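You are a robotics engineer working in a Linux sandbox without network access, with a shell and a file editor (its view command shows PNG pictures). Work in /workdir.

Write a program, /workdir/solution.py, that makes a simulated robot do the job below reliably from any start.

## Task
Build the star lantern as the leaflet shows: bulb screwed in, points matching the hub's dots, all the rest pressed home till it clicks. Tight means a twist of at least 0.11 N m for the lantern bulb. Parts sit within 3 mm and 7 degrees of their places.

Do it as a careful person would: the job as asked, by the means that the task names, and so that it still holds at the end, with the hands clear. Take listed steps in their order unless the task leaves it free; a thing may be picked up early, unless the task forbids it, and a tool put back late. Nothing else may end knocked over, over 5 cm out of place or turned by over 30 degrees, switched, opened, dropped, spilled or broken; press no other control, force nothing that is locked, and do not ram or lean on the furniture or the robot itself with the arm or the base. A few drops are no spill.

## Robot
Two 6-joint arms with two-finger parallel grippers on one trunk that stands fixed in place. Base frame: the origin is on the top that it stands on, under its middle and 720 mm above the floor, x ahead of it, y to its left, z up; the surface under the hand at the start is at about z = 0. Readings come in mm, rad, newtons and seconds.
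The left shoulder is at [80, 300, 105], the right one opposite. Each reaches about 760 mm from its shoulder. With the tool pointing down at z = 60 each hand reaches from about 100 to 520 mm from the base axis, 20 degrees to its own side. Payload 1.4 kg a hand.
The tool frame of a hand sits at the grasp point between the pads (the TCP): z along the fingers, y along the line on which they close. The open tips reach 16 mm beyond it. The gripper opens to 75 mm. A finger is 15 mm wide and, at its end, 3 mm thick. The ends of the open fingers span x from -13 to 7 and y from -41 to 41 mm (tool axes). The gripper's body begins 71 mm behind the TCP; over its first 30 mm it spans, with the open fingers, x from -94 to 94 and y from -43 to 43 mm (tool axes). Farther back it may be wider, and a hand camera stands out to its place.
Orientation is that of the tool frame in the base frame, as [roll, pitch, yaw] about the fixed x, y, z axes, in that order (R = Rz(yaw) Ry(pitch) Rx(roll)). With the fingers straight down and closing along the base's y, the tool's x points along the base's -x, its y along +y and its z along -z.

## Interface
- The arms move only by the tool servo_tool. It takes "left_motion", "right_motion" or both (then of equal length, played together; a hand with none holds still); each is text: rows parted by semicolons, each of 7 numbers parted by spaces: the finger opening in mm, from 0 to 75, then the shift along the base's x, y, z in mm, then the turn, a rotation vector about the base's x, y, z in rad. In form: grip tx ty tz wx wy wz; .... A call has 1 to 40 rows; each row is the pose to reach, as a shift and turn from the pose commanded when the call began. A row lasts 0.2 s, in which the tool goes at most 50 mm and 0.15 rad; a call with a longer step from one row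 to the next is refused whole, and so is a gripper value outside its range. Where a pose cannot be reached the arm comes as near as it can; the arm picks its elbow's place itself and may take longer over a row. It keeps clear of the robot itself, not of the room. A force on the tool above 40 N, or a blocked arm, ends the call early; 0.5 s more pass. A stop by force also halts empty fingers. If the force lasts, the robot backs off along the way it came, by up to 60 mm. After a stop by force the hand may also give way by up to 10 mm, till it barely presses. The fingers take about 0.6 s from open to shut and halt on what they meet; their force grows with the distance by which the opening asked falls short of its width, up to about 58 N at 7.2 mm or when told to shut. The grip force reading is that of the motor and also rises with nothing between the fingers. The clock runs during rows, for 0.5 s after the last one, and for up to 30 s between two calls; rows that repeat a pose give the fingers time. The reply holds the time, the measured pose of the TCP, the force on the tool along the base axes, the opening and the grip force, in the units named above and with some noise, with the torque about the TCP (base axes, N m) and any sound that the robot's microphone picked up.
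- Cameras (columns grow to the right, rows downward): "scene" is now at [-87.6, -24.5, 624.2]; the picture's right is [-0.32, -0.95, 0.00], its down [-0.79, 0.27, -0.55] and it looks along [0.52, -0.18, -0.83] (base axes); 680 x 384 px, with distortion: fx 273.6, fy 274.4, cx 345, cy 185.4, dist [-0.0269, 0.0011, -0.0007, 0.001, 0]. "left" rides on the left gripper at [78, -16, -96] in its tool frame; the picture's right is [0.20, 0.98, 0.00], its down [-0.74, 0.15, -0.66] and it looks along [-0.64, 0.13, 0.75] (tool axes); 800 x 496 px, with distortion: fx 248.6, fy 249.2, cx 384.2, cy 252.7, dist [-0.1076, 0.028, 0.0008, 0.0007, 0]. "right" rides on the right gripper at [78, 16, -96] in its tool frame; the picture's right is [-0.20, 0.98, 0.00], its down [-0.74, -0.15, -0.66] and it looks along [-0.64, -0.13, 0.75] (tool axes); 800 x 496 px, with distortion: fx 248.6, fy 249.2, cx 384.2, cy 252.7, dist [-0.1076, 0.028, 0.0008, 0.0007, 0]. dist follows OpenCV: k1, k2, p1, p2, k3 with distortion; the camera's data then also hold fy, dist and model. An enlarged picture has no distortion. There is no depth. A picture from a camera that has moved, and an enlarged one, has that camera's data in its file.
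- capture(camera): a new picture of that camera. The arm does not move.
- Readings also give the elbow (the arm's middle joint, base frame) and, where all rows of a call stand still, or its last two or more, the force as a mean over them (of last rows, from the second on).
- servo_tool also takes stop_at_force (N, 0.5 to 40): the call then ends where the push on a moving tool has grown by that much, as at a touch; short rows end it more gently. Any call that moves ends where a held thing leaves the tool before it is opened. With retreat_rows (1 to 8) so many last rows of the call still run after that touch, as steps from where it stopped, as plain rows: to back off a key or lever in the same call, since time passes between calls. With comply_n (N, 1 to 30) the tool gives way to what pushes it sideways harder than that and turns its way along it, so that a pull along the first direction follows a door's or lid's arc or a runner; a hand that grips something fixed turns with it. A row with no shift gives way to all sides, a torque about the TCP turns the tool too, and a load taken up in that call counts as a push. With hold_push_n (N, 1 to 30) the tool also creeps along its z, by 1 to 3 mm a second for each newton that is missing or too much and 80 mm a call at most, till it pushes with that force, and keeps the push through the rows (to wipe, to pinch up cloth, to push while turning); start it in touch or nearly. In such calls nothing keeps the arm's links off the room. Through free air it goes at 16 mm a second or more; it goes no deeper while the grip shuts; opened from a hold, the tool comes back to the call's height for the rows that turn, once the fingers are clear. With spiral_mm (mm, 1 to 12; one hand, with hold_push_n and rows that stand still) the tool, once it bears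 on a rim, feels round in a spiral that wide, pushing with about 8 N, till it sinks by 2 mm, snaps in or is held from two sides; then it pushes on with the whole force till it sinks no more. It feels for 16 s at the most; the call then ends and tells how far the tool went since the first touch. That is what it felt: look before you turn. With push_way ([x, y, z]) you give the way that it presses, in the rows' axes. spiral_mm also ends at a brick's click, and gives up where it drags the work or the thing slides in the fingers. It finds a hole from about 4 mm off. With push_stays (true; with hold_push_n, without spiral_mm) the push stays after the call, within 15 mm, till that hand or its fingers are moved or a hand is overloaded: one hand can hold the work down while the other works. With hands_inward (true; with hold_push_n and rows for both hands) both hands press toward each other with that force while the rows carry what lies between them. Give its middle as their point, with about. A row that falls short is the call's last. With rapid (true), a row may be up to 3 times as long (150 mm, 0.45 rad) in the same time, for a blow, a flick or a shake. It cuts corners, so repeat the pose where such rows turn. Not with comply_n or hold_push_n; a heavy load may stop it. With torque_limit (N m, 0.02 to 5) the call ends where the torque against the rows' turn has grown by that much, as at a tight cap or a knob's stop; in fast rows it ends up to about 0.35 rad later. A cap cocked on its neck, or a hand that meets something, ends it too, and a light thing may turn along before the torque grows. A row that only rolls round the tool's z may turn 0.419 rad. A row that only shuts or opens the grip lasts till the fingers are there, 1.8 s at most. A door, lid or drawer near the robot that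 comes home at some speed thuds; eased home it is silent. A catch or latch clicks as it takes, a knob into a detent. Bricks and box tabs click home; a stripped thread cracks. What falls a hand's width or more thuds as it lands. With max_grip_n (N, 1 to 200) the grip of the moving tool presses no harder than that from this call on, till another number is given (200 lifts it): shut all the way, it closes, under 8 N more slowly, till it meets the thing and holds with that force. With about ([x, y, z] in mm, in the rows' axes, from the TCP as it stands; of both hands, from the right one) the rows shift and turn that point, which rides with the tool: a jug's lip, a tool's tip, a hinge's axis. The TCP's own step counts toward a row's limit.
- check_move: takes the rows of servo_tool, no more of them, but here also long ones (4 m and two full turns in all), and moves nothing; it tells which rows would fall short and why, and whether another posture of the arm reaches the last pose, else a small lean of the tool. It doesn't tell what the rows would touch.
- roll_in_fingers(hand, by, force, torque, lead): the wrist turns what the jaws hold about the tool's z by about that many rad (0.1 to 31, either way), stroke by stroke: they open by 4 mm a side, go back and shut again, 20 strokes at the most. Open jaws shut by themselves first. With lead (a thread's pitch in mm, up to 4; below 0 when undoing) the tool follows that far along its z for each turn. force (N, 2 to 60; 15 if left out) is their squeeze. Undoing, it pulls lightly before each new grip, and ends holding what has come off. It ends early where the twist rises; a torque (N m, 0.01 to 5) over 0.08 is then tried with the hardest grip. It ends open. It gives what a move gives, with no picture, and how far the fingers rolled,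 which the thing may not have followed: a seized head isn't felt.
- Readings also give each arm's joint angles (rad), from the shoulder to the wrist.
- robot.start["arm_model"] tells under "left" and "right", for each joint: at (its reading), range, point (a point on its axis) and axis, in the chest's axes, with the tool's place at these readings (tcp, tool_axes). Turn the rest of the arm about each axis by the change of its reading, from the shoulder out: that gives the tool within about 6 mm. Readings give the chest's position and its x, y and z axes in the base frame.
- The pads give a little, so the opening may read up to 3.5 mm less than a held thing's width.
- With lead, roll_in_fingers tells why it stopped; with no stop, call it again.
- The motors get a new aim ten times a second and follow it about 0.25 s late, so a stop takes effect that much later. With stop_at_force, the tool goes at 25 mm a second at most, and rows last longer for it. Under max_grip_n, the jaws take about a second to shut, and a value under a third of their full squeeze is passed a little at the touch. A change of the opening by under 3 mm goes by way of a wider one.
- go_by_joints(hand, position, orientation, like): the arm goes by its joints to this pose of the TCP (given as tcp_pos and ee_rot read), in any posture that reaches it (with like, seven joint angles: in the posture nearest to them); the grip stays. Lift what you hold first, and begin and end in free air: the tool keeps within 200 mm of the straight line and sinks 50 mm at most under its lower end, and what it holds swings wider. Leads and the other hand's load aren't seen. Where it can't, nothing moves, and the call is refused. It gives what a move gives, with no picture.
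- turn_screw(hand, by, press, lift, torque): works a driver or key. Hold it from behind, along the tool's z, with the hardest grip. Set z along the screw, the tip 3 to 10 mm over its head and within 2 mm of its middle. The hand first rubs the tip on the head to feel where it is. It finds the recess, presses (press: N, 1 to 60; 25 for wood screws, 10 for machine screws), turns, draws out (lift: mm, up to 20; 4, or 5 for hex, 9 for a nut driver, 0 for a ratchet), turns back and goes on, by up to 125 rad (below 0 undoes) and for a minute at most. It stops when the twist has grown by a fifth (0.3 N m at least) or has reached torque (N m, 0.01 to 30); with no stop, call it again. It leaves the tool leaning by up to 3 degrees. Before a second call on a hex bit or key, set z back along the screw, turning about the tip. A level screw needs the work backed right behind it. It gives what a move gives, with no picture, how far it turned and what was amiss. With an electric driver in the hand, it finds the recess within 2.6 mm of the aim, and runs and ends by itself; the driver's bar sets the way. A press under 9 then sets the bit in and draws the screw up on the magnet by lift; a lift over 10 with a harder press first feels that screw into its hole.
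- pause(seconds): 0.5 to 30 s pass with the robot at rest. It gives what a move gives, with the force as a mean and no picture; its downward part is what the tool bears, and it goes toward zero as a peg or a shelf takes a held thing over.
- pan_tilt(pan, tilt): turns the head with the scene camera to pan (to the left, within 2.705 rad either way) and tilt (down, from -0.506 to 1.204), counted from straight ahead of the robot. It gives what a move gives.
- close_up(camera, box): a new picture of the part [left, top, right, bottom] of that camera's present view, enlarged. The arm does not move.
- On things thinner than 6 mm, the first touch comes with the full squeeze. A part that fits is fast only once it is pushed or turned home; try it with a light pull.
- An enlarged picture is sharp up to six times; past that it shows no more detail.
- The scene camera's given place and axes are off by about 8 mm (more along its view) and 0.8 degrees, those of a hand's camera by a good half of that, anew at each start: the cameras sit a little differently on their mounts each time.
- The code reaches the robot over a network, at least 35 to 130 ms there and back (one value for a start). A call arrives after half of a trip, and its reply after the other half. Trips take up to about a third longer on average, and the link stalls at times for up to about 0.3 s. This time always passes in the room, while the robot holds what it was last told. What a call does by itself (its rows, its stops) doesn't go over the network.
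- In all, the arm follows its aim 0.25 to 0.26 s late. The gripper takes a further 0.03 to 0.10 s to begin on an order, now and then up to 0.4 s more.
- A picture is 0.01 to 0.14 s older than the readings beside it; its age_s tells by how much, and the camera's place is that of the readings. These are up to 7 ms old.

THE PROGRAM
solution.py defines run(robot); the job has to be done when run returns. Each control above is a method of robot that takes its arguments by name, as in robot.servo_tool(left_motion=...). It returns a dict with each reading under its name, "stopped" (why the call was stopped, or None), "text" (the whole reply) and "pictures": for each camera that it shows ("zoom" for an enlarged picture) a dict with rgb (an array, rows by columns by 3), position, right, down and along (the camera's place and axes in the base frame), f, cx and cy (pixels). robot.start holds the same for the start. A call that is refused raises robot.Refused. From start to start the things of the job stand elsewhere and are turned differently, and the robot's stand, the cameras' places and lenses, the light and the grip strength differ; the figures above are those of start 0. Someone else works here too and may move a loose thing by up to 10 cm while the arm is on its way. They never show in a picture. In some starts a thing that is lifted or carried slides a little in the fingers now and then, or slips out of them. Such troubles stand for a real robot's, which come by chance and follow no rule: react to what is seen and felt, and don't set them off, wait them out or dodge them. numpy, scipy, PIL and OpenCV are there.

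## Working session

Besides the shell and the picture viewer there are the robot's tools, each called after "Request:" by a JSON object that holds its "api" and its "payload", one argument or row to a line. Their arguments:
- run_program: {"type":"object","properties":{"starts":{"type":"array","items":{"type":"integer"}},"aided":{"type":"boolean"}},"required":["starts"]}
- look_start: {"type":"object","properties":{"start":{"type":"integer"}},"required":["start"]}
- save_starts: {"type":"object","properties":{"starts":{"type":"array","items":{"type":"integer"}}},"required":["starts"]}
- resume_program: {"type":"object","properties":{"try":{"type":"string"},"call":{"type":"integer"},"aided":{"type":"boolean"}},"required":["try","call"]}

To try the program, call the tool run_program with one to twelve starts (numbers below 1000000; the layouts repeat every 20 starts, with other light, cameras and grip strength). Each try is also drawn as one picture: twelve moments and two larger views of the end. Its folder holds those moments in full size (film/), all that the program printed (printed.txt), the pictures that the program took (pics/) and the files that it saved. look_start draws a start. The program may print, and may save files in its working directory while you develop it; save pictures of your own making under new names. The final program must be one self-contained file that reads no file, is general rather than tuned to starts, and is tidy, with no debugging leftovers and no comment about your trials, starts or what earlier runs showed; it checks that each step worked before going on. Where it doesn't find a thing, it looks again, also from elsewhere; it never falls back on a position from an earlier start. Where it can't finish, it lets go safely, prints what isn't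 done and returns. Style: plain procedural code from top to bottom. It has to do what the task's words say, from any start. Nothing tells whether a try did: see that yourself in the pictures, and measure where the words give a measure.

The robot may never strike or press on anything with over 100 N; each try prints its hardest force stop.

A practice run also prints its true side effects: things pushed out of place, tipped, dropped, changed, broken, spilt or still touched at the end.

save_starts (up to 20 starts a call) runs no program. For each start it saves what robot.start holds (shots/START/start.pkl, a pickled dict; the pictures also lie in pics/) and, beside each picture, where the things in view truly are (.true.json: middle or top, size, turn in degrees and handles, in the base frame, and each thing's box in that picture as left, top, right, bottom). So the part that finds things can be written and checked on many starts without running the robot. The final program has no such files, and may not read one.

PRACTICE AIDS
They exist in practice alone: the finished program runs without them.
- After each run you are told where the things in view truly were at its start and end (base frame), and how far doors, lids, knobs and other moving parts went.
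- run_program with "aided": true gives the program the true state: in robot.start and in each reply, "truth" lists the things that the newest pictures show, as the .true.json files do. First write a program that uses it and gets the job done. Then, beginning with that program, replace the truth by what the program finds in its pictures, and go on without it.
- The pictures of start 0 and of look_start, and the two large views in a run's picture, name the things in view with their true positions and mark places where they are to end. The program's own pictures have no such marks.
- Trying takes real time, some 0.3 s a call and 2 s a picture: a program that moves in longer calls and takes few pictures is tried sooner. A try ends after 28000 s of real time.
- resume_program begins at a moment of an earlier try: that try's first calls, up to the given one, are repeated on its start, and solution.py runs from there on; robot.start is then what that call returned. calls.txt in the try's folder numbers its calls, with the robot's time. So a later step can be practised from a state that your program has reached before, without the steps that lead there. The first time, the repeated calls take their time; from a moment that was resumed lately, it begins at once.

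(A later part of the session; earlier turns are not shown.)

View /workdir/pics/a.png

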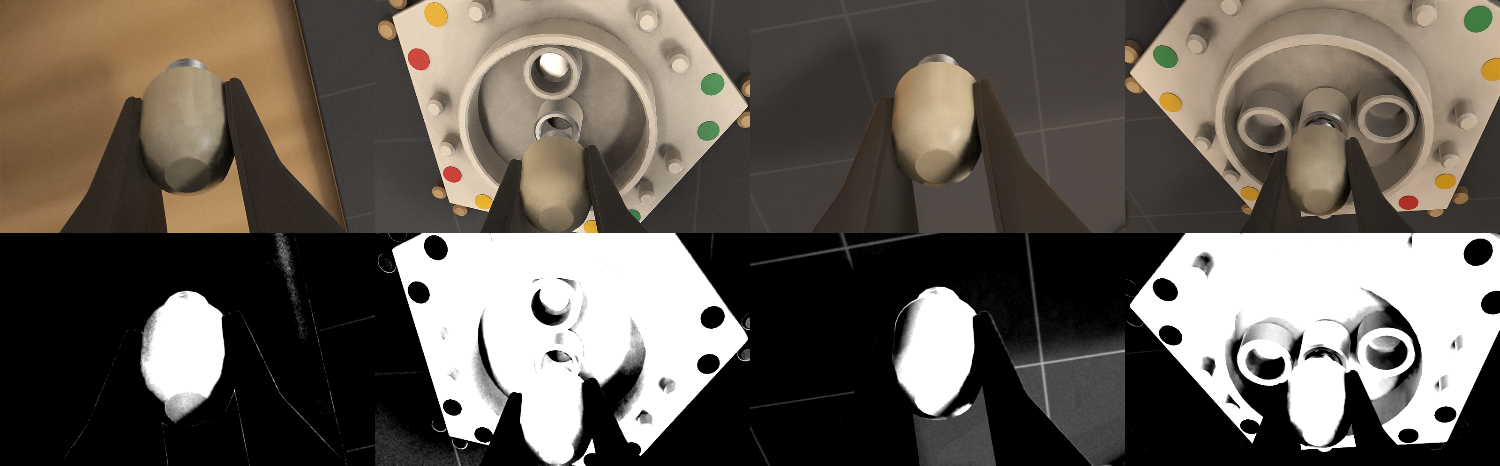

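```bash
cd /workdir/dev; wc -l *.py; cat build.py; cat hooks.py
```

```text
   144 a_geo.py
    34 ana_fric.py
   142 b_kit.py
    14 build.py
   186 c_vis.py
   287 d_arm.py
    59 dbg.py
    21 e1.py
    44 e2.py
    28 e3.py
    22 e4.py
    17 e5.py
   206 e_find.py
     4 edit.py
   277 f_plan.py
    20 fit_arm.py
    23 fit_fing.py
     9 fit_hub.py
    19 fit_parts.py
   240 g2_mount.py
   321 g_skills.py
    93 h_main.py
    86 hooks.py
    14 lv.py
    11 m.py
    10 mont.py
    16 ov.py
    25 sf.py
    56 shapes.py
    14 t1.py
    22 t_find.py
    10 t_maps.py
    27 t_ortho.py
    35 t_plan.py
    15 t_seat.py
     7 truth.py
     6 x1.py
    28 x2.py
    42 x3.py
   111 x4.py
    40 xl.py
    60 xlib.py
  2845 total
import sys,re
# build.py final | build.py dev [extra.py]
src=''
for f in 'a_geo b_kit c_vis d_arm e_find f_plan g_skills g2_mount h_main'.split():
    t=open('/workdir/dev/%s.py'%f).read()
    t=re.sub(r'^from [a-h]2?_\w+ import \*\n','',t,flags=re.M)
    src+=t.strip('\n')+'\n\n\n'
if sys.argv[1]=='final':
    src=re.sub(r'^ *dbg_\w+\(.*\n','',src,flags=re.M)
else:
    src+=open('/workdir/dev/hooks.py').read()
    for f in sys.argv[2:]: src+='\n'+open(f).read()
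open('/workdir/solution.py','w').write(src.rstrip('\n')+'\n')
compile(src,'solution.py','exec')
import os, pickle, time, traceback
np.set_printoptions(suppress=True, linewidth=200)
DBG = dict(n=0, calls=0, view=None, im=None, t0=time.time(), views=[], job=None, truth=None)
STD = ("time", "stops so far", "left_", "right_", "left joints allow", "right joints allow", "chest", "head pan", "truth")
def dbg_note(*a):
    job = DBG["job"]
    with open("log.txt", "a") as f:
        print("[%d %.0fs p%d]" % (DBG["calls"], job["reading"]["time"] if job else 0, DBG["n"]), *a, file=f)
def dbg_reading(job, reading):
    DBG["job"] = job
    if "left_ft_force" not in reading:
        if "heard" in reading["text"]: dbg_note("TEXT(zoom)", reading["text"][:400])
        return
    extra = [l for l in reading["text"].splitlines() if l.strip() and not l.startswith(STD)]
    if extra or reading.get("stopped"):
        dbg_note("TEXT", reading.get("stopped"), " | ".join(extra)[:400], reading["left_ft_force"], reading["right_ft_force"])
def dbg_flush():
    if DBG["im"] is not None:
        os.makedirs("ov", exist_ok=True)
        im = DBG["im"]
        if DBG["last"] is not None:
            for mesh, T, covers, q in DBG["last"].values():
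                L = outline(DBG["view"], mesh, T, covers, count=300)
                for u in pixels(DBG["view"], apply(T, L["spots"])):
                    cv2.circle(im, tuple(int(round(v * 8)) for v in u), 8, (255, 255, 0) if q > .4 else (0, 0, 255), -1, cv2.LINE_AA, 3)
        cv2.imwrite("ov/%03d.jpg" % DBG["n"], im, [cv2.IMWRITE_JPEG_QUALITY, 85])
        DBG["im"] = None
def dbg_view(job, view, picture):
    dbg_flush()
    DBG.update(job=job, n=DBG["n"] + 1, view=view, im=view["rgb"][..., ::-1].copy(), last={})
    DBG["views"].append(dict({k: v for k, v in view.items() if k not in ("rgb", "tone", "maps")}, n=DBG["n"], calls=DBG["calls"], truth=DBG["truth"], state=pickle.dumps(dbg_state(job))))
def dbg_state(job):
    return {k: ({a: b for a, b in v.items() if a not in ("pictures", "arm_model", "truth")} if k == "reading" else v) for k, v in job.items() if k != "robot"}
def dbg_fit(view, mesh, T, covers, quality):
    if view is DBG["view"]:
        key = len(mesh["points"])
        if key not in DBG["last"] or DBG["last"][key][3] < quality:
            DBG["last"][key] = mesh, T, [(m, inv(view["pose"]) @ U) for m, U in covers], quality
def dbg_save():
    pickle.dump(DBG["views"], open("views.pkl", "wb"))
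def dbg_checkpoint(job, tag):
    dbg_note("CHECKPOINT", tag, "real %.0f" % (time.time() - DBG["t0"]))
    pickle.dump(dict(dbg_state(job), lens={c: dict(p, rgb=np.zeros(p["rgb"].shape[:2] + (0,), np.uint8)) for c, p in job["robot"].start["pictures"].items()}), open("state_%d.pkl" % DBG["calls"], "wb"))
    dbg_save()
class Counting:
    def __init__(s, robot):
        s._r = robot; s.start = robot.start; s.Refused = robot.Refused
    def __getattr__(s, name):
        def call(**k):
            DBG["calls"] += 1
            r = getattr(s._r, name)(**k)
            if "truth" in r: DBG["truth"] = r["truth"]
            return r
        return call
NAME = {'red star point':'red point','yellow star point':'yellow point','green star point':'green point','lantern bulb':'bulb','short battery':'battery','locking ring':'ring','lantern dome':'dome','tassel':'tassel','hanging loop':'loop'}
def tbulb():
    t = [t for t in DBG["truth"] or [] if "bulb" in t["name"]]
    return (t[0]["centre"], t[0]["yaw"], t[0]["tilt"]) if t else None
def dbg_state_of(job, part, star, seat, tag, *more):
    kind = part["kind"]
    off, turn = off_seat(kind, pose_of(job, part), true_seat(job, kind, star, seat))
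    way = more[0] if more else seat[:3, 0]
    dbg_note("  >>", kind, tag, np.array([off @ way, off @ np.cross(UP, way), off[2] - JOINT[kind][0]]).round(1), turn.round(1), *(np.round(m, 2) for m in more))
def dbg_stock(job):
    for part in job["parts"]:
        dbg_note("STOCK", part["kind"], middle_of(part["kind"], pose_of(job, part)).round(), pose_of(job, part)[2, :3].round(2))
    dbg_note("MISSING", [k for k in KEY_COLOUR if missing(job, k) > 0])
_prepare = prepare
def prepare(job):
    r = _prepare(job); dbg_stock(job); return r
_fit_step = fit_step
def fit_step(job, kind, seat):
    dbg_checkpoint(job, kind)
    t = job["reading"]["time"]
    ok = _fit_step(job, kind, seat)
    dbg_note("STEP", kind, ok, "%.0fs" % (job["reading"]["time"] - t))
    if not ok: print("FAILED", kind)
    return ok or "point" not in kind
_run = run
def run(robot):
    try:
        robot = Counting(robot)
        (dev_run if "dev_run" in globals() else _run)(robot)
    except Exception:
        dbg_note(traceback.format_exc()); print(traceback.format_exc()[-600:])
    dbg_flush(); dbg_save(); dbg_note("END real %.0f" % (time.time() - DBG["t0"]))
```

```bash
cd /workdir/dev; cat a_geo.py b_kit.py
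```

```text
import functools
import math

import cv2
import numpy as np
from scipy.spatial.transform import Rotation

cv2.setNumThreads(1)


# ---------------------------------------------------------------- frames (4 x 4, mm and rad)

UP = np.array([0.0, 0.0, 1.0])


def frame(place=(0, 0, 0), turn=(0, 0, 0)):
    T = np.eye(4)
    T[:3, :3] = Rotation.from_rotvec(np.array(turn, float)).as_matrix()
    T[:3, 3] = place
    return T


def shift(x=0.0, y=0.0, z=0.0):
    T = np.eye(4)
    T[:3, 3] = x, y, z
    return T


def spin(axis, degrees):
    i, j = {"x": (1, 2), "y": (2, 0), "z": (0, 1)}[axis]
    c, s = math.cos(math.radians(degrees)), math.sin(math.radians(degrees))
    T = np.eye(4)
    T[i, i], T[i, j], T[j, i], T[j, j] = c, -s, s, c
    return T


def inv(T):
    U = np.eye(4)
    U[:3, :3] = T[:3, :3].T
    U[:3, 3] = -T[:3, :3].T @ T[:3, 3]
    return U


def apply(T, points):
    return np.asarray(points, float) @ T[:3, :3].T + T[:3, 3]


def turn_of(T):
    return Rotation.from_matrix(T[:3, :3]).as_rotvec()


def norm(v):
    return float(np.linalg.norm(v))


def unit(v):
    return v / (np.linalg.norm(v, axis=-1, keepdims=True) + 1e-12)


def angle(a, b):
    return math.degrees(math.acos(np.clip(unit(np.asarray(a, float)) @ unit(np.asarray(b, float)), -1, 1)))


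def yaw_of(T):
    return math.degrees(math.atan2(T[1, 0], T[0, 0]))


def wrap(degrees, period=360.0):
    return (degrees + period / 2) % period - period / 2


def turn_between(a, b):
    """The smallest turn, as a rotation vector, that takes direction a to direction b."""
    return unit(np.cross(a, b)) * math.radians(angle(a, b))


def turned(T, turn, about):
    return frame(about, turn) @ shift(*-np.asarray(about, float)) @ T


# ---------------------------------------------------------------- meshes

ANY, WHITE, GOLD, RED, GREEN, PINK, BLUE, DARK, METAL, WOOD = range(10)


def loft(rings, colours, sharp=None):
    """Quads between rings of equal length. The rings run anticlockwise about the way in which the outer skin goes."""
    rings = np.array(rings, float)
    m, n = rings.shape[:2]
    index = np.arange(m * n).reshape(m, n)
    ahead = np.roll(index, -1, 1)
    quads = np.stack([index[:-1], ahead[:-1], ahead[1:], index[1:]], -1).reshape(-1, 4)
    face = np.arange((m - 1) * n).reshape(m - 1, n)
    across = np.stack([index[1:-1], ahead[1:-1], face[1:], face[:-1]], -1).reshape(-1, 4)
    along = np.stack([index[1:], index[:-1], face, np.roll(face, 1, 1)], -1).reshape(-1, 4)
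    creases = np.isin(np.repeat(np.arange(1, m - 1), n), range(m) if sharp is None else sharp)
    return dict(points=rings.reshape(-1, 3), quads=quads, colour=np.repeat(np.broadcast_to(colours, m - 1), n),
                edges=np.vstack([across, along]), crease=np.r_[creases, np.full(len(along), n <= 6)])


def lathe(profile, colours, sharp=None, n=24, at=np.eye(4)):
    a = np.arange(n) * 2 * np.pi / n
    return loft([apply(at, np.c_[r * np.cos(a), r * np.sin(a), np.full(n, z)]) for r, z in profile], colours, sharp)


def level(outline, z):
    return np.c_[outline, np.full(len(outline), z)]


def prism(outline, low, high, colour, sharp=None):
    middle = np.broadcast_to(np.mean(outline, 0), np.shape(outline))
    return loft([level(middle, low), level(outline, low), level(outline, high), level(middle, high)], colour, sharp)


def oblong(x0, x1, half):
    return np.array([[x0, -half], [x1, -half], [x1, half], [x0, half]], float)


def disc(x, y, z, r, colour, around):
    return lathe([(r + 0.3, z + 0.02), (r, z + 0.03), (0, z + 0.04)], [around, colour], n=12, at=shift(x, y))


def wire(a, b, r, colour):
    a, b = np.array(a, float), np.array(b, float)
    at = frame(a, turn_between([0, 0, 1], b - a))
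    return lathe([(r, z) for z in np.linspace(0, norm(b - a), 2 + int(abs(b[2] - a[2]) / 3))], colour, [], 8, at)


def moved(mesh, T):
    return dict(mesh, points=apply(T, mesh["points"]))


def join(*pieces):
    points, quads, edges, p, q = [], [], [], 0, 0
    for piece in pieces:
        points.append(piece["points"])
        quads.append(piece["quads"] + p)
        edges.append(piece["edges"] + [p, p, q, q])
        p, q = p + len(piece["points"]), q + len(piece["quads"])
    return dict(points=np.vstack(points), quads=np.vstack(quads), edges=np.vstack(edges),
                colour=np.concatenate([piece["colour"] for piece in pieces]),
                crease=np.concatenate([piece["crease"] for piece in pieces]))


from a_geo import *
# ---------------------------------------------------------------- the kit
# The hub's frame lies under its middle on the board, x toward the red side. A point's frame lies under the middle of
# its broad end, x toward its tip. A tassel's and the loop's lie under the square hole, x away from the star.

BOARD_TOP = 9.0
FAR_WALL, SIDE_WALL = 372.0, 640.0
LEAFLET, SHIRT = (174.0, -524.0, -98.0), (178.0, -30.0, 175.0)  # behind the board: near edge, right end, left end
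SIDE_COLOURS = (RED, GOLD, GREEN, GREEN, GOLD)


def hub_mesh():
    corners = np.radians(36 + 72 * np.arange(5))
    pieces = [prism(61.8 * np.c_[np.cos(corners), np.sin(corners)], 0.7, 5, WHITE),
              lathe([(32, 5), (32, 19.6), (29, 19.6), (29, 5)], WHITE, n=32),
              lathe([(7, 5), (7, 18.3), (5.7, 18.3), (5.7, 5)], METAL, n=16)]
    for s in (-1, 1):
        pieces.append(lathe([(8.7, 5), (8.7, 14.9), (6.3, 14.9), (6.3, 5)], WHITE, n=20, at=shift(y=18.5 * s)))
        for k, colour in enumerate(SIDE_COLOURS):
            pieces.append(moved(disc(45, 22.5 * s, 5.3, 3.55, colour, WHITE), spin("z", 72 * k)))
            pieces.append(lathe([(3, 5), (3, 11.9), (2, 12.8), (0, 12.8)], WHITE, [2], 10, spin("z", 72 * k) @ shift(41.5, 8 * s)))
    return join(*pieces)


def point_mesh(colour):
    rim = np.array([[0, -27], [13.5, -27], [73.7, -4.9], [73.7, 4.9], [13.5, 27], [0, 27]], float)
    trim = level(rim + 0.36 * np.array([[-1, -1], [0, -1], [1, -1], [1, 1], [0, 1], [-1, 1]]), 15.75)
    apex, ridge = [14, 0, 25.2], [54, 0, 16]
    roof = loft(np.linspace(level(np.array([rim[0], rim[1], ridge[:2], rim[4], rim[5]]), 15.6), np.tile([14, 0, 24.7], (5, 1)), 5), colour)
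    roof["crease"][:] = False
    pieces = [prism(rim, 0.1, 15.6, colour, [1]), prism(oblong(-17.5, 0, 16.15), 5.3, 10.85, colour), roof]
    pieces += [disc(-9.4, y, 10.85, 3.3, DARK, colour) for y in (-8, 8)]
    pieces += [wire(trim[k], trim[k - 1], 1, GOLD) for k in range(6)]
    pieces += [wire(trim[k], apex, 1, GOLD) for k in (0, 1, 4, 5)] + [wire(apex, ridge, 1, GOLD)]
    if colour != GOLD:
        pieces.append(loft([level(oblong(64 - half, 64 + half, half), z) for half, z in ((2.5, 15.6), (2.5, 20.6), (1.6, 21.6), (0, 21.6))],
                           GOLD, [2]))
    return join(*pieces)


def eye_mesh():
    outer, inner = oblong(-6.85, 6.85, 6.85), oblong(-2.8, 2.8, 2.8)
    between = (outer + inner) / 2
    return loft([level(between, 0.4), level(outer, 0.4), level(outer, 9.5), level(inner, 9.5), level(inner, 0.4),
                 level(between, 0.4)], GOLD)


TASSEL_AXIS = shift(z=-4.3) @ spin("y", 90)


def tassel_mesh():
    body = [(0, 14), (4, 14), (6.9, 16), (6.9, 23.3), (6.2, 23.3), (6.2, 26.8), (6, 26.8), (9.8, 37.9), (12.4, 65), (0, 65)]
    return join(eye_mesh(), prism(oblong(6.85, 17.8, 1.85), 1.2, 4.2, GOLD, []),
                lathe(body, [PINK] * 3 + [GOLD] * 3 + [PINK] * 3, [3, 6, 8], 16, TASSEL_AXIS))


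def loop_mesh():
    hoop = [(10, 0.8), (12.1, 0.8), (12.1, 3.7), (8.4, 3.7), (8.4, 0.8), (10, 0.8)]
    return join(eye_mesh(), lathe(hoop, GOLD, at=shift(17.5)))


def finger_mesh(gap):
    """Both fingers in the tool's frame, up to where they meet the gripper's body."""
    pieces = []
    for s in (1, -1):
        rings = []
        for z, back, front, thick, inset in ((-58, -75, 8.5, 27, 3), (-40, -51, 8.4, 16.9, 1.6), (-12, -26.5, 7.6, 6.3, 0),
                                             (15, -6.2, 7, 2.2, 0), (16, -4.2, 5, 1.9, 0)):
            y = gap / 2 + inset
            section = np.array([[back, y], [front, y], [front, gap / 2 + thick], [back, y + 1.5]]) * [1, s]
            rings.append(level(section[::s], z))
        pieces.append(loft(rings + [np.tile(rings[-1].mean(0), (4, 1))], DARK))
        pieces[-1]["crease"][:] = False
    return join(*pieces)


def board_mesh():
    """The board with the pins round the hub, its cups and its posts, in the hub's frame."""
    pieces = [prism(oblong(-158, 162, 380), -BOARD_TOP, 0, DARK)]
    for k in range(5):
        pieces += [lathe([(3.1, 0), (3.1, 4.8), (0, 4.8)], WOOD, n=8, at=spin("z", 72 * k) @ shift(53.5, y)) for y in (-32, 32)]
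    pieces += [lathe([(10, 0), (10, high), (0, high)], WOOD, n=12, at=shift(110, y)) for y, high in ((-190, 12), (-255, 8), (-320, 8))]
    pieces += [moved(prism(oblong(-6, 6, 6), 0, 19, WOOD), shift(-70, y)) for y in (-200, -265)]
    pieces.append(moved(prism(oblong(-17, 17, 6), 0, 15, WOOD), shift(-107, -330)))
    return join(*pieces)


def leaflet_mesh():
    near, right, left = LEAFLET
    ys = np.linspace(left, right, 9)
    section = np.c_[np.repeat([0, 2], len(ys)), np.r_[ys, ys[::-1]]]
    return loft([level(section + [near + 0.36 * z, 0], z) for z in np.linspace(25, 266, 7)], WHITE)


HUB, BOARD, LEAFLET_SHEET = hub_mesh(), board_mesh(), leaflet_mesh()
MESH = {
    "hub": HUB,
    "bulb": lathe([(0, 0), (2.9, 0), (5, 1.7), (5, 10), (6, 10), (9, 12), (9, 26), (7.5, 31), (4, 34), (0, 34)],
                  [METAL] * 3 + [WHITE] * 6, [3, 8]),
    "battery": lathe([(0, 0.4), (6, 0.4), (6, 19.3), (6, 28), (2.2, 28), (2.2, 29.4), (0, 29.4)], [BLUE] * 2 + [METAL] * 4, [2, 3]),
    "red point": point_mesh(RED),
    "yellow point": point_mesh(GOLD),
    "green point": point_mesh(GREEN),
    "ring": lathe([(40, 0.6), (49.2, 0.6), (49.2, 2.4), (35.6, 2.4), (35.6, 19.4), (32.2, 19.4), (32.2, 0.6), (40, 0.6)],
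                  GOLD, [2, 4, 5], 32),
    "dome": join(lathe([(0, 0), (39, 0), (39, 27.2), (36.9, 33.6), (27, 40), (16, 44), (0, 45)], WHITE, [], 32),
                 lathe([(8.7, 43), (8.7, 55.4), (4.7, 59.5), (0, 59.5)], RED, [], 16)),
    "tassel": tassel_mesh(),
    "loop": loop_mesh(),
}
MIDDLE = {kind: (mesh["points"].min(0) + mesh["points"].max(0)) / 2 for kind, mesh in MESH.items()}
RADIUS = {kind: np.linalg.norm(mesh["points"] - MIDDLE[kind], axis=1).max() for kind, mesh in MESH.items()}
ROUND = ("bulb", "battery", "ring", "dome")


def point_seat(side):
    return spin("z", 72 * side) @ shift(50.8)


# The leaflet's steps in their order, each with its seat in the hub's frame.
STEPS = [("bulb", shift(z=10.5)), ("battery", shift(0, -18.5, 5)), ("battery", shift(0, 18.5, 5)),
         ("red point", point_seat(0)), ("yellow point", point_seat(1)), ("yellow point", point_seat(4)),
         ("green point", point_seat(2)), ("green point", point_seat(3)), ("ring", shift(z=13)), ("dome", shift(z=16.3)),
         ("tassel", point_seat(2) @ shift(64, 0, 16)), ("tassel", point_seat(3) @ shift(64, 0, 16)),
         ("loop", point_seat(0) @ shift(64, 0, 16))]


def resting(kind, attitude):
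    """The pose of a part that lies so turned on the level z = 0, with its middle over the origin."""
    x, y, _ = apply(attitude, MIDDLE[kind])
    return shift(-x, -y, -apply(attitude, MESH[kind]["points"])[:, 2].min()) @ attitude


def ways_to_lie(kind):
    """The poses in which a part may be found: for each attitude a list of them, every 20 degrees round."""
    attitudes = [np.eye(4)]
    if kind == "tassel":
        attitudes = [spin("y", -5) @ spin("x", roll) for roll in (0, 70, -70, 180)] + [spin("y", 90)]
    elif kind in ("bulb", "battery"):
        attitudes.append(spin("y", 90))
    return [[resting(kind, spin("z", yaw) @ attitude) for yaw in (range(0, 360, 20) if kind not in ROUND or attitude[2, 2] < 0.5 else [0])]
            for attitude in attitudes]
```

```bash
cd /workdir/dev; cat c_vis.py
```

```text
from a_geo import *
# ---------------------------------------------------------------- pictures

def ramp(v, zero, one):
    return np.clip((v - np.float32(zero)) / np.float32(one - zero), 0, 1)


def colour_maps(rgb):
    """How well each pixel fits each colour of the kit, from 0 to 1."""
    hue, sat, val = cv2.split(cv2.cvtColor(cv2.GaussianBlur(rgb, (0, 0), 0.8), cv2.COLOR_RGB2HSV))
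    hue = np.where(hue > 290, hue - 360, hue)
    lit = ramp(val, 10, 25)

    def band(a, b, c, d, pale, full):
        return ramp(hue, a, b) * ramp(hue, d, c) * ramp(sat, pale, full) * lit

    maps = np.ones((10,) + hue.shape, np.float32)
    maps[GOLD] = band(26, 34, 56, 66, 0.58, 0.72)
    maps[RED] = band(-14, -8, 12, 22, 0.45, 0.62)
    maps[GREEN] = band(62, 85, 170, 190, 0.14, 0.28)
    maps[WHITE] = ramp(sat, 0.45, 0.35) * ramp(val, 70, 110) * (1 - band(60, 75, 170, 190, 0.12, 0.22))
    maps[PINK] = band(-50, -38, -14, -8, 0.35, 0.5)
    maps[BLUE] = band(190, 205, 265, 288, 0.12, 0.28)
    maps[DARK] = ramp(val, 110, 60)
    maps[METAL] = ramp(sat, 0.7, 0.45)
    maps[WOOD] = band(12, 22, 38, 46, 0.25, 0.38) * ramp(sat, 0.74, 0.62)
    return maps


def make_view(picture):
    rgb = picture["rgb"].astype(np.float32)
    log = np.log(cv2.GaussianBlur(rgb, (0, 0), 0.9) + 14)
    grey = log.mean(2, keepdims=True)
    return dict(f=picture["f"], centre=np.array([picture["cx"], picture["cy"]]), rgb=picture["rgb"],
                size=np.array(rgb.shape[1::-1]), tone=2 * log - 1.3 * grey, maps=colour_maps(rgb))


def pixels(view, points):
    """Pixels of points that are given in the camera's frame."""
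    return view["centre"] + view["f"] * points[..., :2] / np.maximum(points[..., 2:], 5)


def facing(points, quads):
    corners = points[quads]
    normals = unit(np.cross(corners[:, 2] - corners[:, 0], corners[:, 3] - corners[:, 1]))
    return normals, np.einsum("ij,ij->i", normals, corners.mean(1)) < -1e-6


def hidden(spots, points, quads, margin):
    """Which spots lie behind one of the quads (all in the camera's frame)."""
    quads = quads[facing(points, quads)[1] & (points[quads, 2].min(1) > 5)]
    if not len(quads) or not len(spots):
        return np.zeros(len(spots), bool)
    flat, aim = points[:, :2] / np.maximum(points[:, 2:], 5), spots[:, :2] / spots[:, 2:]
    low, high = flat[quads].min(1), flat[quads].max(1)
    i, j = np.nonzero((aim[:, None, 0] >= low[:, 0]) & (aim[:, None, 0] <= high[:, 0]) &
                      (aim[:, None, 1] >= low[:, 1]) & (aim[:, None, 1] <= high[:, 1]))
    covered = np.zeros(len(spots), bool)
    for corners in ([0, 1, 2], [0, 2, 3]):
        tri = quads[j][:, corners]
        d = flat[tri] - aim[i, None]
        e = np.roll(d, -1, 1)
        w = np.roll(d[..., 0] * e[..., 1] - d[..., 1] * e[..., 0], -1, 1)
        total = w.sum(1)
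        inside = (w <= 0).all(1) & (total < -1e-12)
        depth = total[inside] / (w[inside] / points[tri[inside], 2]).sum(1)
        covered[i[inside][depth < spots[i[inside], 2] - margin]] = True
    return covered


def outline(view, mesh, T, covers=(), count=420):
    """Spots on the visible edges of a mesh at T (camera frame), with their normals in the picture and the colours
    to be expected on either side."""
    points = apply(T, mesh["points"])
    normals, front = facing(points, mesh["quads"])
    a, b, left, right = mesh["edges"].T
    colour = mesh["colour"]
    bent = np.einsum("ij,ij->i", normals[left], normals[right]) < 0.87
    rim = front[left] != front[right]
    sight = -unit(points[a])
    open_ = np.minimum(np.einsum("ij,ij->i", normals[left], sight), np.einsum("ij,ij->i", normals[right], sight)) > 0.1
    crease = open_ & mesh["crease"] & (bent | (colour[left] != colour[right]))
    real = np.abs(normals).sum(1) > 0.5
    at = pixels(view, points)
    shown = ((np.maximum(at[a], at[b]) > 0) & (np.minimum(at[a], at[b]) < view["size"])).all(1)
    used = np.flatnonzero((rim | crease) & real[left] & real[right] & shown & (np.minimum(points[a, 2], points[b, 2]) > 10))
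    span = at[b[used]] - at[a[used]]
    ends = np.cumsum(np.linalg.norm(span, axis=1))
    marks = np.arange(1.0, ends[-1], max(3.0, ends[-1] / (1.5 * count))) if len(used) else np.zeros(0)
    k = np.searchsorted(ends, marks)
    edge, part = used[k], 1 - (ends[k] - marks) / np.linalg.norm(span[k], axis=1)
    spots = points[a[edge]] * (1 - part[:, None]) + points[b[edge]] * part[:, None]
    normal = unit(span[k]) @ [[0, -1], [1, 0]]
    inner, outer = np.where(front[left[edge]], colour[left[edge]], ANY), np.where(front[right[edge]], colour[right[edge]], ANY)
    flip = ~front[left[edge]]
    inner, outer, normal[flip] = np.where(flip, outer, inner), np.where(flip, ANY, outer), -normal[flip]
    place = pixels(view, spots)
    keep = ((place > 3) & (place < view["size"] - 4)).all(1)
    aside = np.c_[normal, np.zeros(len(spots))] * spots[:, 2:] / view["f"]
    keep[keep] = ~hidden((spots - aside * rim[edge, None])[keep], points, mesh["quads"], 0.6)
    for other, U in covers:
        for side in (-4, 4):
            keep[keep] = ~hidden((spots + side * aside)[keep], apply(U, other["points"]), other["quads"], 0.0)
    return dict(spots=apply(inv(T), spots[keep]), normal=normal[keep], inner=inner[keep], outer=outer[keep],
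                edge=edge[keep], part=part[keep], share=keep.mean() if len(keep) else 0.0)


def read_at(image, places):
    places = places.astype(np.float32)
    return cv2.remap(image, places[..., 0], places[..., 1], cv2.INTER_LINEAR, borderMode=cv2.BORDER_REPLICATE)


def edge_candidates(view, line, T, reach):
    """Along each spot's normal: where the picture has edges, and how well their colours fit."""
    place, normal = pixels(view, apply(T, line["spots"])), line["normal"]
    steps = np.arange(-reach - 3, reach + 4)
    path = place[:, None] + steps[None, :, None] * normal[:, None]
    side = (normal @ [[0, 1], [-1, 0]])[:, None] * 1.5
    tone = (read_at(view["tone"], path) + read_at(view["tone"], path + side) + read_at(view["tone"], path - side)) / 3
    slope = np.linalg.norm(tone[:, 2:] - tone[:, :-2], axis=2)
    before, here, after = slope[:, 1:-3], slope[:, 2:-2], slope[:, 3:-1]
    offset = steps[3:-3] + np.clip(0.5 * (before - after) / np.minimum(before - 2 * here + after, -1e-6), -0.5, 0.5)
    fit = np.ones(here.shape, np.float32)
    for colour in np.unique(np.r_[line["inner"], line["outer"]]):
        rows = (line["inner"] == colour) | (line["outer"] == colour)
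        if colour != ANY:
            seen = read_at(view["maps"][colour], path[rows])
            inside, outside = np.maximum(seen[:, 6:], seen[:, 5:-1]), np.maximum(seen[:, :-6], seen[:, 1:-5])
            is_in, is_out = (line["inner"][rows] == colour)[:, None], (line["outer"][rows] == colour)[:, None]
            fit[rows] *= np.where(is_in, 0.08 + 0.92 * inside, 1) * np.where(is_out, 0.08 + 0.92 * outside, 1)
            if colour not in (DARK, METAL):
                fit[rows] *= np.where(is_in & ~is_out, 1 - 0.5 * seen[:, :-6], 1)
    worth = np.where((here > before) & (here >= after), ramp(here, 0.012, 0.09) * (0.7 + 0.3 * ramp(here, 0.1, 0.4)), 0)
    return place, offset, worth * fit


def pick_edges(offset, worth, now, width):
    score = worth * np.exp(-0.5 * ((offset - now[:, None]) / width) ** 2)
    rows, best = np.arange(len(now)), score.argmax(1)
    return offset[rows, best] - now, score[rows, best]


def fit_pose(view, mesh, T, stiff=None, reaches=(14, 7, 4), covers=(), prior=None):
    """Moves T (camera frame) till the mesh's edges lie on the picture's. stiff is the information matrix that ties
    it to the prior, for a shift and turn in the prior's axes. Gives the pose, the share of edges found and the
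    information matrix of the picture alone."""
    prior = T if prior is None else prior
    stiff = spread(30, 20) if stiff is None else stiff
    quality, known = 0.0, np.zeros((6, 6))
    for reach in reaches:
        line = outline(view, mesh, T, covers)
        if len(line["spots"]) < 12:
            return T, 0.0, np.zeros((6, 6))
        place, offset, worth = edge_candidates(view, line, T, reach)
        for width in np.geomspace(0.7 * reach, max(1.0, 0.22 * reach), 5):
            points = apply(T, line["spots"])
            miss, weight = pick_edges(offset, worth, ((pixels(view, points) - place) * line["normal"]).sum(1), width)
            pull = np.c_[line["normal"], -(line["normal"] * points[:, :2]).sum(1) / points[:, 2]] * view["f"] / points[:, 2:]
            pull = pull @ T[:3, :3]
            J = np.c_[pull, np.cross(line["spots"], pull)]
            weight = weight * min(1.0, 60 / len(weight)) / max(1.0, 0.5 * width) ** 2
            known = J.T @ (J * weight[:, None])
            off = inv(prior) @ T
            step = np.linalg.solve(known + stiff, J.T @ (weight * miss) - stiff @ np.r_[off[:3, 3], turn_of(off)])
            T = T @ frame(step[:3], step[3:])
        now = ((pixels(view, apply(T, line["spots"])) - place) * line["normal"]).sum(1)
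        quality = float(pick_edges(offset, worth, now, 1.6)[1].mean())
    return T, quality, known


def spread(mm, degrees):
    return np.diag(1 / np.r_[np.broadcast_to(mm, 3), np.radians(np.broadcast_to(degrees, 3))] ** 2)


def paint(view, mesh, T, scale, canvas=None):
    """The mesh at T (camera frame) as a picture of colour numbers."""
    if canvas is None:
        canvas = np.zeros(np.round(view["size"][::-1] * scale).astype(int), np.uint8)
    points = apply(T, mesh["points"])
    shown = np.flatnonzero(facing(points, mesh["quads"])[1] & (points[mesh["quads"], 2].min(1) > 5))
    corners = np.round(((pixels(view, points) + 0.5) * scale - 0.5) * 8).astype(np.int32)[mesh["quads"]]
    for i in shown[np.argsort(-points[mesh["quads"][shown], 2].mean(1))]:
        cv2.fillConvexPoly(canvas, corners[i], int(mesh["colour"][i]), shift=3)
    return canvas
```

```bash
cd /workdir/dev; cat d_arm.py
```

```text
from b_kit import *
from c_vis import *
# ---------------------------------------------------------------- the arms

HANDS = ("left", "right")
MIRROR = {"left": -1, "right": 1}
LOWEST = np.array([-2.0, -1.0, 0.55, -1.535, 0.3, -2.059])
HIGHEST = np.array([2.0, 2.059, 3.0, 1.535, 2.84, 2.059])
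UPPER_ARM, FOREARM, WRIST_LINK, ELBOW_BEND = 264.0, 252.24, 74.1, 0.2402
WRIST_TO_TOOL = np.array([44.0, 0.0, 166.2])
STIFFNESS = np.array([80.0, 80.0, 80.0, 10.0, 10.0, 10.0])
FRICTION_LAG = np.array([4.0, 13.0, 8.0, 8.0, 7.5, 5.0]) * 1e-3
DOWN = np.diag([-1.0, 1.0, -1.0, 1.0])


def shoulder(hand):
    return np.array([60.0, -300.0 * MIRROR[hand], 105.1])


def tool_at(hand, q):
    pitch = q[1] + q[2] + q[3]
    bends = np.array([q[1], q[1] + q[2] - ELBOW_BEND, pitch])
    links = np.array([UPPER_ARM, FOREARM, WRIST_LINK])
    q = np.degrees(q)
    return (shift(*shoulder(hand)) @ spin("z", q[0]) @ shift(20 + links @ np.sin(bends), 0, links @ np.cos(bends)) @
            spin("y", math.degrees(pitch)) @ spin("x", MIRROR[hand] * (q[4] - 90)) @ spin("z", MIRROR[hand] * q[5]) @
            shift(*WRIST_TO_TOOL))


def joints_for(hand, T):
    """The joint angles that put the tool at T (one pose or many); not numbers beyond the arm's length."""
    x, y, z = (T[..., :3, 3] - T[..., :3, :3] @ WRIST_TO_TOOL - shoulder(hand)).T
    swing = np.arctan2(y, x)
    aside = np.cos(swing) * T[..., 1, :3].T - np.sin(swing) * T[..., 0, :3].T
    pitch = np.arctan2(np.cos(swing) * T[..., 0, 2] + np.sin(swing) * T[..., 1, 2], T[..., 2, 2]) % (2 * np.pi)
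    out, up = np.hypot(x, y) - 20 - WRIST_LINK * np.sin(pitch), z - WRIST_LINK * np.cos(pitch)
    cosine = (out * out + up * up - UPPER_ARM ** 2 - FOREARM ** 2) / (2 * UPPER_ARM * FOREARM)
    elbow = np.arccos(np.where(np.abs(cosine) <= 1, cosine, np.nan))
    lift = np.arctan2(out, up) - np.arctan2(FOREARM * np.sin(elbow), UPPER_ARM + FOREARM * np.cos(elbow))
    return np.array([swing, lift, elbow + ELBOW_BEND, pitch - lift - elbow - ELBOW_BEND,
                     np.pi / 2 - MIRROR[hand] * np.arcsin(np.clip(aside[2], -1, 1)), MIRROR[hand] * np.arctan2(aside[0], aside[1])]).T


def joint_room(q):
    """How far the nearest joint is from its limit; below 0 where the arm can't get there."""
    return np.fmax(np.minimum(q - LOWEST, HIGHEST - q).min(-1), -1.0)


def jacobian(hand, q, point):
    """How a point that rides with the tool (tool's frame) shifts, and the tool turns, per rad of each joint."""
    T = tool_at(hand, q)
    columns = []
    for step in np.eye(6) * 1e-5:
        U = tool_at(hand, q + step)
        W = U[:3, :3] @ T[:3, :3].T
        columns.append(np.r_[apply(U, point) - apply(T, point), W[2, 1], W[0, 2], W[1, 0]] / 1e-5)
    return np.array(columns).T


# ---------------------------------------------------------------- calibration
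# One vector holds what differs from the readings: for each arm its joints' offsets, their sag under weight and its
# camera's seat; the scene camera's seat; and the hub's x, y and yaw. Every sight of the hub refines it.

OFFSET = {"left": slice(0, 6), "right": slice(16, 22)}
SAG = {"left": slice(6, 10), "right": slice(22, 26)}
SEAT = {"left": slice(10, 16), "right": slice(26, 32), "scene": slice(32, 38)}
HUB_PLACE = slice(38, 41)


def first_doubts():
    arm = np.r_[np.radians([1.5, 2, 2, 3, 3, 3]), np.radians([1, 1, 1.5, 1.5]), 5, 5, 6, np.radians([0.5] * 3)]
    return np.diag(np.r_[arm, arm, 6, 6, 10, np.radians([0.7] * 3), 30, 30, 0.1] ** 2)


def joint_errors(hand, q, cal):
    _, lift, elbow, wrist, side, _ = q.T
    forearm, pitch = np.sin(lift + elbow - ELBOW_BEND), np.sin(lift + elbow + wrist)
    levers = np.array([np.sin(lift) + 0.7 * forearm + 0.3 * pitch, forearm + 0.4 * pitch, pitch, -np.cos(side)]).T
    return cal[OFFSET[hand]] + (cal[SAG[hand]] * levers) @ np.eye(6)[1:5]


def true_tool(hand, q, cal):
    return tool_at(hand, q + joint_errors(hand, q, cal))


def true_joints(hand, T, cal):
    """The readings at which the tool truly is at T."""
    q = joints_for(hand, T)
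    return q - joint_errors(hand, q - cal[OFFSET[hand]], cal)


def hub_pose(cal):
    x, y, yaw = cal[HUB_PLACE]
    return shift(x, y, BOARD_TOP) @ spin("z", math.degrees(yaw))


def camera_pose(view, cal):
    seat = frame(cal[SEAT[view["camera"]]][:3], cal[SEAT[view["camera"]]][3:])
    if view["camera"] == "scene":
        return view["given"] @ seat
    return true_tool(view["camera"], view["joints"], cal) @ view["mount"] @ seat


def learn(job, view, expected, seen, known, play):
    """Refines the calibration by a pose that was seen in a view. expected gives that pose for a calibration, known is
    the picture's information, and play tells whether the joints' backlash lies in between."""
    def miss(cal):
        off = inv(seen) @ expected(cal)
        return np.r_[off[:3, 3], turn_of(off)]

    cal = job["cal"]
    for _ in range(2):
        here = miss(cal)
        J = np.array([(miss(cal + step) - here) / 1e-5 for step in np.eye(len(cal)) * 1e-5]).T
        noise = np.linalg.inv(known + spread(50, 30)) + np.linalg.inv(spread(0.3, 0.1))
        if play:
            noise += J[:, OFFSET[view["camera"]]] @ J[:, OFFSET[view["camera"]]].T * 0.003 ** 2
        gain = job["doubts"] @ J.T @ np.linalg.inv(J @ job["doubts"] @ J.T + noise)
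        cal = job["cal"] - gain @ (here + J @ (job["cal"] - cal))
    job["cal"], job["doubts"] = cal, job["doubts"] - gain @ J @ job["doubts"]
    view["pose"] = camera_pose(view, cal)


def learn_from_hub(job, view, seen, known):
    learn(job, view, lambda cal: inv(camera_pose(view, cal)) @ hub_pose(cal), seen, known, view["camera"] != "scene")


# ---------------------------------------------------------------- moving

def read_pose(reading, hand):
    T = shift(*reading[hand + "_tcp_pos"])
    T[:3, :3] = Rotation.from_euler("xyz", reading[hand + "_ee_rot"]).as_matrix()
    return T


def joints(job, hand):
    return joints_for(hand, read_pose(job["reading"], hand))


def tool(job, hand):
    return true_tool(hand, joints(job, hand), job["cal"])


def gap(job, hand):
    return job["reading"][hand + "_finger_gap"]


def listen(job, reply):
    job["clicks"] += any(line.startswith("heard") and ("snap" in line or "click" in line) for line in reply["text"].splitlines())
    dbg_reading(job, reply)
    return reply


def take_reading(job, reading):
    job["reading"] = listen(job, reading)
    return reading


def play_rows(job, hand, aims, grip=None, **options):
    """Commands a row of joint aims, and tells whether it ran to its end. The commanded pose is kept as its lead over
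    the readings."""
    arm = job[hand]
    grips = np.broadcast_to(np.clip(arm["grip"] if grip is None else grip, 0, 75), len(aims))
    before = joints(job, hand)
    origin = tool_at(hand, before + arm["lead"])
    rows = []
    for aim, opening in zip(aims, grips):
        T = tool_at(hand, aim)
        rows.append(" ".join("%.4f" % v for v in (opening, *(T[:3, 3] - origin[:3, 3]), *turn_of(T @ inv(origin)))))
    reading = take_reading(job, job["robot"].servo_tool(**{hand + "_motion": ";".join(rows)}, **options))
    whole = not reading["stopped"] and "out of reach" not in reading["text"]
    arm["grip"] = float(grips[-1])
    arm["lead"] = aims[-1] - joints(job, hand) if whole else np.zeros(6)
    return whole


def glide(job, hand, path, grip=None, mm=45.0, rad=0.13, ease=True, **options):
    """Moves through free air along a path of joint angles, each joint led by what its friction holds it back."""
    arm = job[hand]
    start = joints(job, hand)
    fine = np.vstack([np.linspace(a, b, 2 + int(np.abs(b - a).max() / 0.02))[1:] for a, b in zip([start, *path], path)])
    leads, lead, last = [], np.clip(arm["lead"], -1.3 * FRICTION_LAG, 1.3 * FRICTION_LAG), start
    for q in fine:
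        lead = np.where(np.abs(q - last) > 2e-4 + 0.04 * np.abs(q - last).max(), np.sign(q - last) * FRICTION_LAG, lead)
        leads.append(lead)
        last = q
    aims = np.vstack([start + arm["lead"], fine + leads])
    poses = np.array([tool_at(hand, q) for q in aims])
    turns = np.arccos(np.clip((np.einsum("ijk,ijk->i", poses[1:, :3, :3], poses[:-1, :3, :3]) - 1) / 2, -1, 1))
    clock = np.r_[0, np.cumsum(np.maximum(np.linalg.norm(np.diff(poses[:, :3, 3], axis=0), axis=1) / mm, turns / rad) + 1e-9)]
    ticks = np.linspace(0, clock[-1], 1 + math.ceil(clock[-1]))[1:]
    if ease and clock[-1] > 0.5:
        ticks = np.r_[ticks[:-1], clock[-1] - 0.25 * ticks[0], clock[-1]]
    rows = np.array([np.interp(ticks, clock, aims[:, j]) for j in range(6)]).T
    for piece in np.array_split(rows, math.ceil(len(rows) * max(rad / 2.8, 1 / 40))):
        if not play_rows(job, hand, piece, grip, **options):
            return False
    went = joints(job, hand) - start
    trust = np.where(np.abs(went) > 0.06, 0.6, 0.2 * (np.abs(went) > 0.003))
    arm["lead"] = np.clip(arm["lead"] + trust * (leads[-1] - arm["lead"]), -2.5 * FRICTION_LAG, 2.5 * FRICTION_LAG)
    return True


def line_to(job, hand, T):
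    """Joint angles along the straight way from the tool's true pose to T; None if the arm can't follow it."""
    now = tool(job, hand)
    way, turn = T[:3, 3] - now[:3, 3], turn_of(T @ inv(now))
    path = [true_joints(hand, shift(*way * k) @ turned(now, turn * k, now[:3, 3]), job["cal"])
            for k in np.linspace(0, 1, 2 + int(norm(way) / 15 + norm(turn) / 0.1))[1:]]
    return path if min(map(joint_room, path)) > min(0.01, joint_room(joints(job, hand)) - 0.01) else None


def bear_on(job, hand, steps, point, grip=None, **options):
    """Moves in touch with the work. Each step gives the tool's pose, the force that a point of it (tool's frame) is to
    put on the work, and the rows that it takes. The soft joints are led by the torque of that force."""
    aims, last = [joints(job, hand) + job[hand]["lead"]], joints(job, hand)
    lag = np.clip(job[hand]["lead"], -FRICTION_LAG, FRICTION_LAG)
    for T, force, rows in steps:
        q = true_joints(hand, T, job["cal"])
        if joint_room(q) < 0.005:
            return False
        lag = np.where(np.abs(q - last) > 0.001, np.sign(q - last) * FRICTION_LAG, lag)
        aim = q + lag + jacobian(hand, q, point)[:3].T @ force / 1000 / STIFFNESS
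        aims += list(np.linspace(aims[-1], aim, 1 + max(rows, math.ceil(np.abs(aim - aims[-1]).sum() / 0.1)))[1:])
        last = q
    return play_rows(job, hand, aims[1:], grip, **options)


def set_grip(job, hand, opening, rows=1, **options):
    return play_rows(job, hand, [joints(job, hand) + job[hand]["lead"]] * rows, opening, **options)


# ---------------------------------------------------------------- looking

def given_pose(picture):
    pose = np.eye(4)
    pose[:3] = np.c_[picture["right"], picture["down"], picture["along"], picture["position"]]
    return frame(pose[:3, 3], turn_of(pose))


def camera_now(job, camera):
    """A view without a picture: where the camera is at present."""
    view = dict(camera=camera, given=job["scene_pose"])
    if camera != "scene":
        view.update(joints=joints(job, camera), mount=job[camera]["mount"])
    view["pose"] = camera_pose(view, job["cal"])
    return view


def enlarge(job, camera, low, high):
    """A view of this box of the camera's picture, at most six times enlarged."""
    size = np.array(job["robot"].start["pictures"][camera]["rgb"].shape[1::-1])
    low, high = np.maximum(low, 0), np.minimum(high, size)
    if (high - low < 8).any():
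        return None
    half = np.maximum(high - low, size / 6) / 2
    middle = np.clip((low + high) / 2, half, size - half)
    box = [int(v) for v in (*np.ceil(middle - half), *np.floor(middle + half))]
    picture = listen(job, job["robot"].close_up(camera=camera, box=box))["pictures"]["zoom"]
    if camera == "scene":
        job["scene_pose"] = given_pose(picture)
    view = dict(camera_now(job, camera), **make_view(picture))
    dbg_view(job, view, picture)
    return view


def look(job, camera, points, margin):
    """An enlarged view that holds the points (base frame) with a margin in mm; None if they are out of sight."""
    lens = job["robot"].start["pictures"][camera]
    local = apply(inv(camera_now(job, camera)["pose"]), np.reshape(points, (-1, 3)))
    local = local[local[:, 2] > 15]
    if not len(local):
        return None
    flat = local[:, :2] / local[:, 2:]
    flat = np.vstack([flat + s * margin / local[:, 2:] for s in (-1, 1)])
    r2 = np.minimum((flat ** 2).sum(1, keepdims=True), 3)
    place = flat * (1 + lens["dist"][0] * r2 + lens["dist"][1] * r2 ** 2) * lens["f"] + [lens["cx"], lens["cy"]]
    return enlarge(job, camera, place.min(0), place.max(0))


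def scene_view(job, place, width):
    """Turns the head to a place and takes a view that is about so many mm wide there."""
    lens = job["robot"].start["pictures"]["scene"]
    x, y, z = sight = np.asarray(place, float) - [lens["position"][0], 0, lens["position"][2]]
    take_reading(job, job["robot"].pan_tilt(pan=math.atan2(y, x), tilt=min(1.2, math.atan2(-z, math.hypot(x, y)))))
    half = np.array([0.5, 0.283]) * lens["f"] * width / norm(sight)
    return enlarge(job, "scene", [lens["cx"], lens["cy"]] - half, [lens["cx"], lens["cy"]] + half)
```

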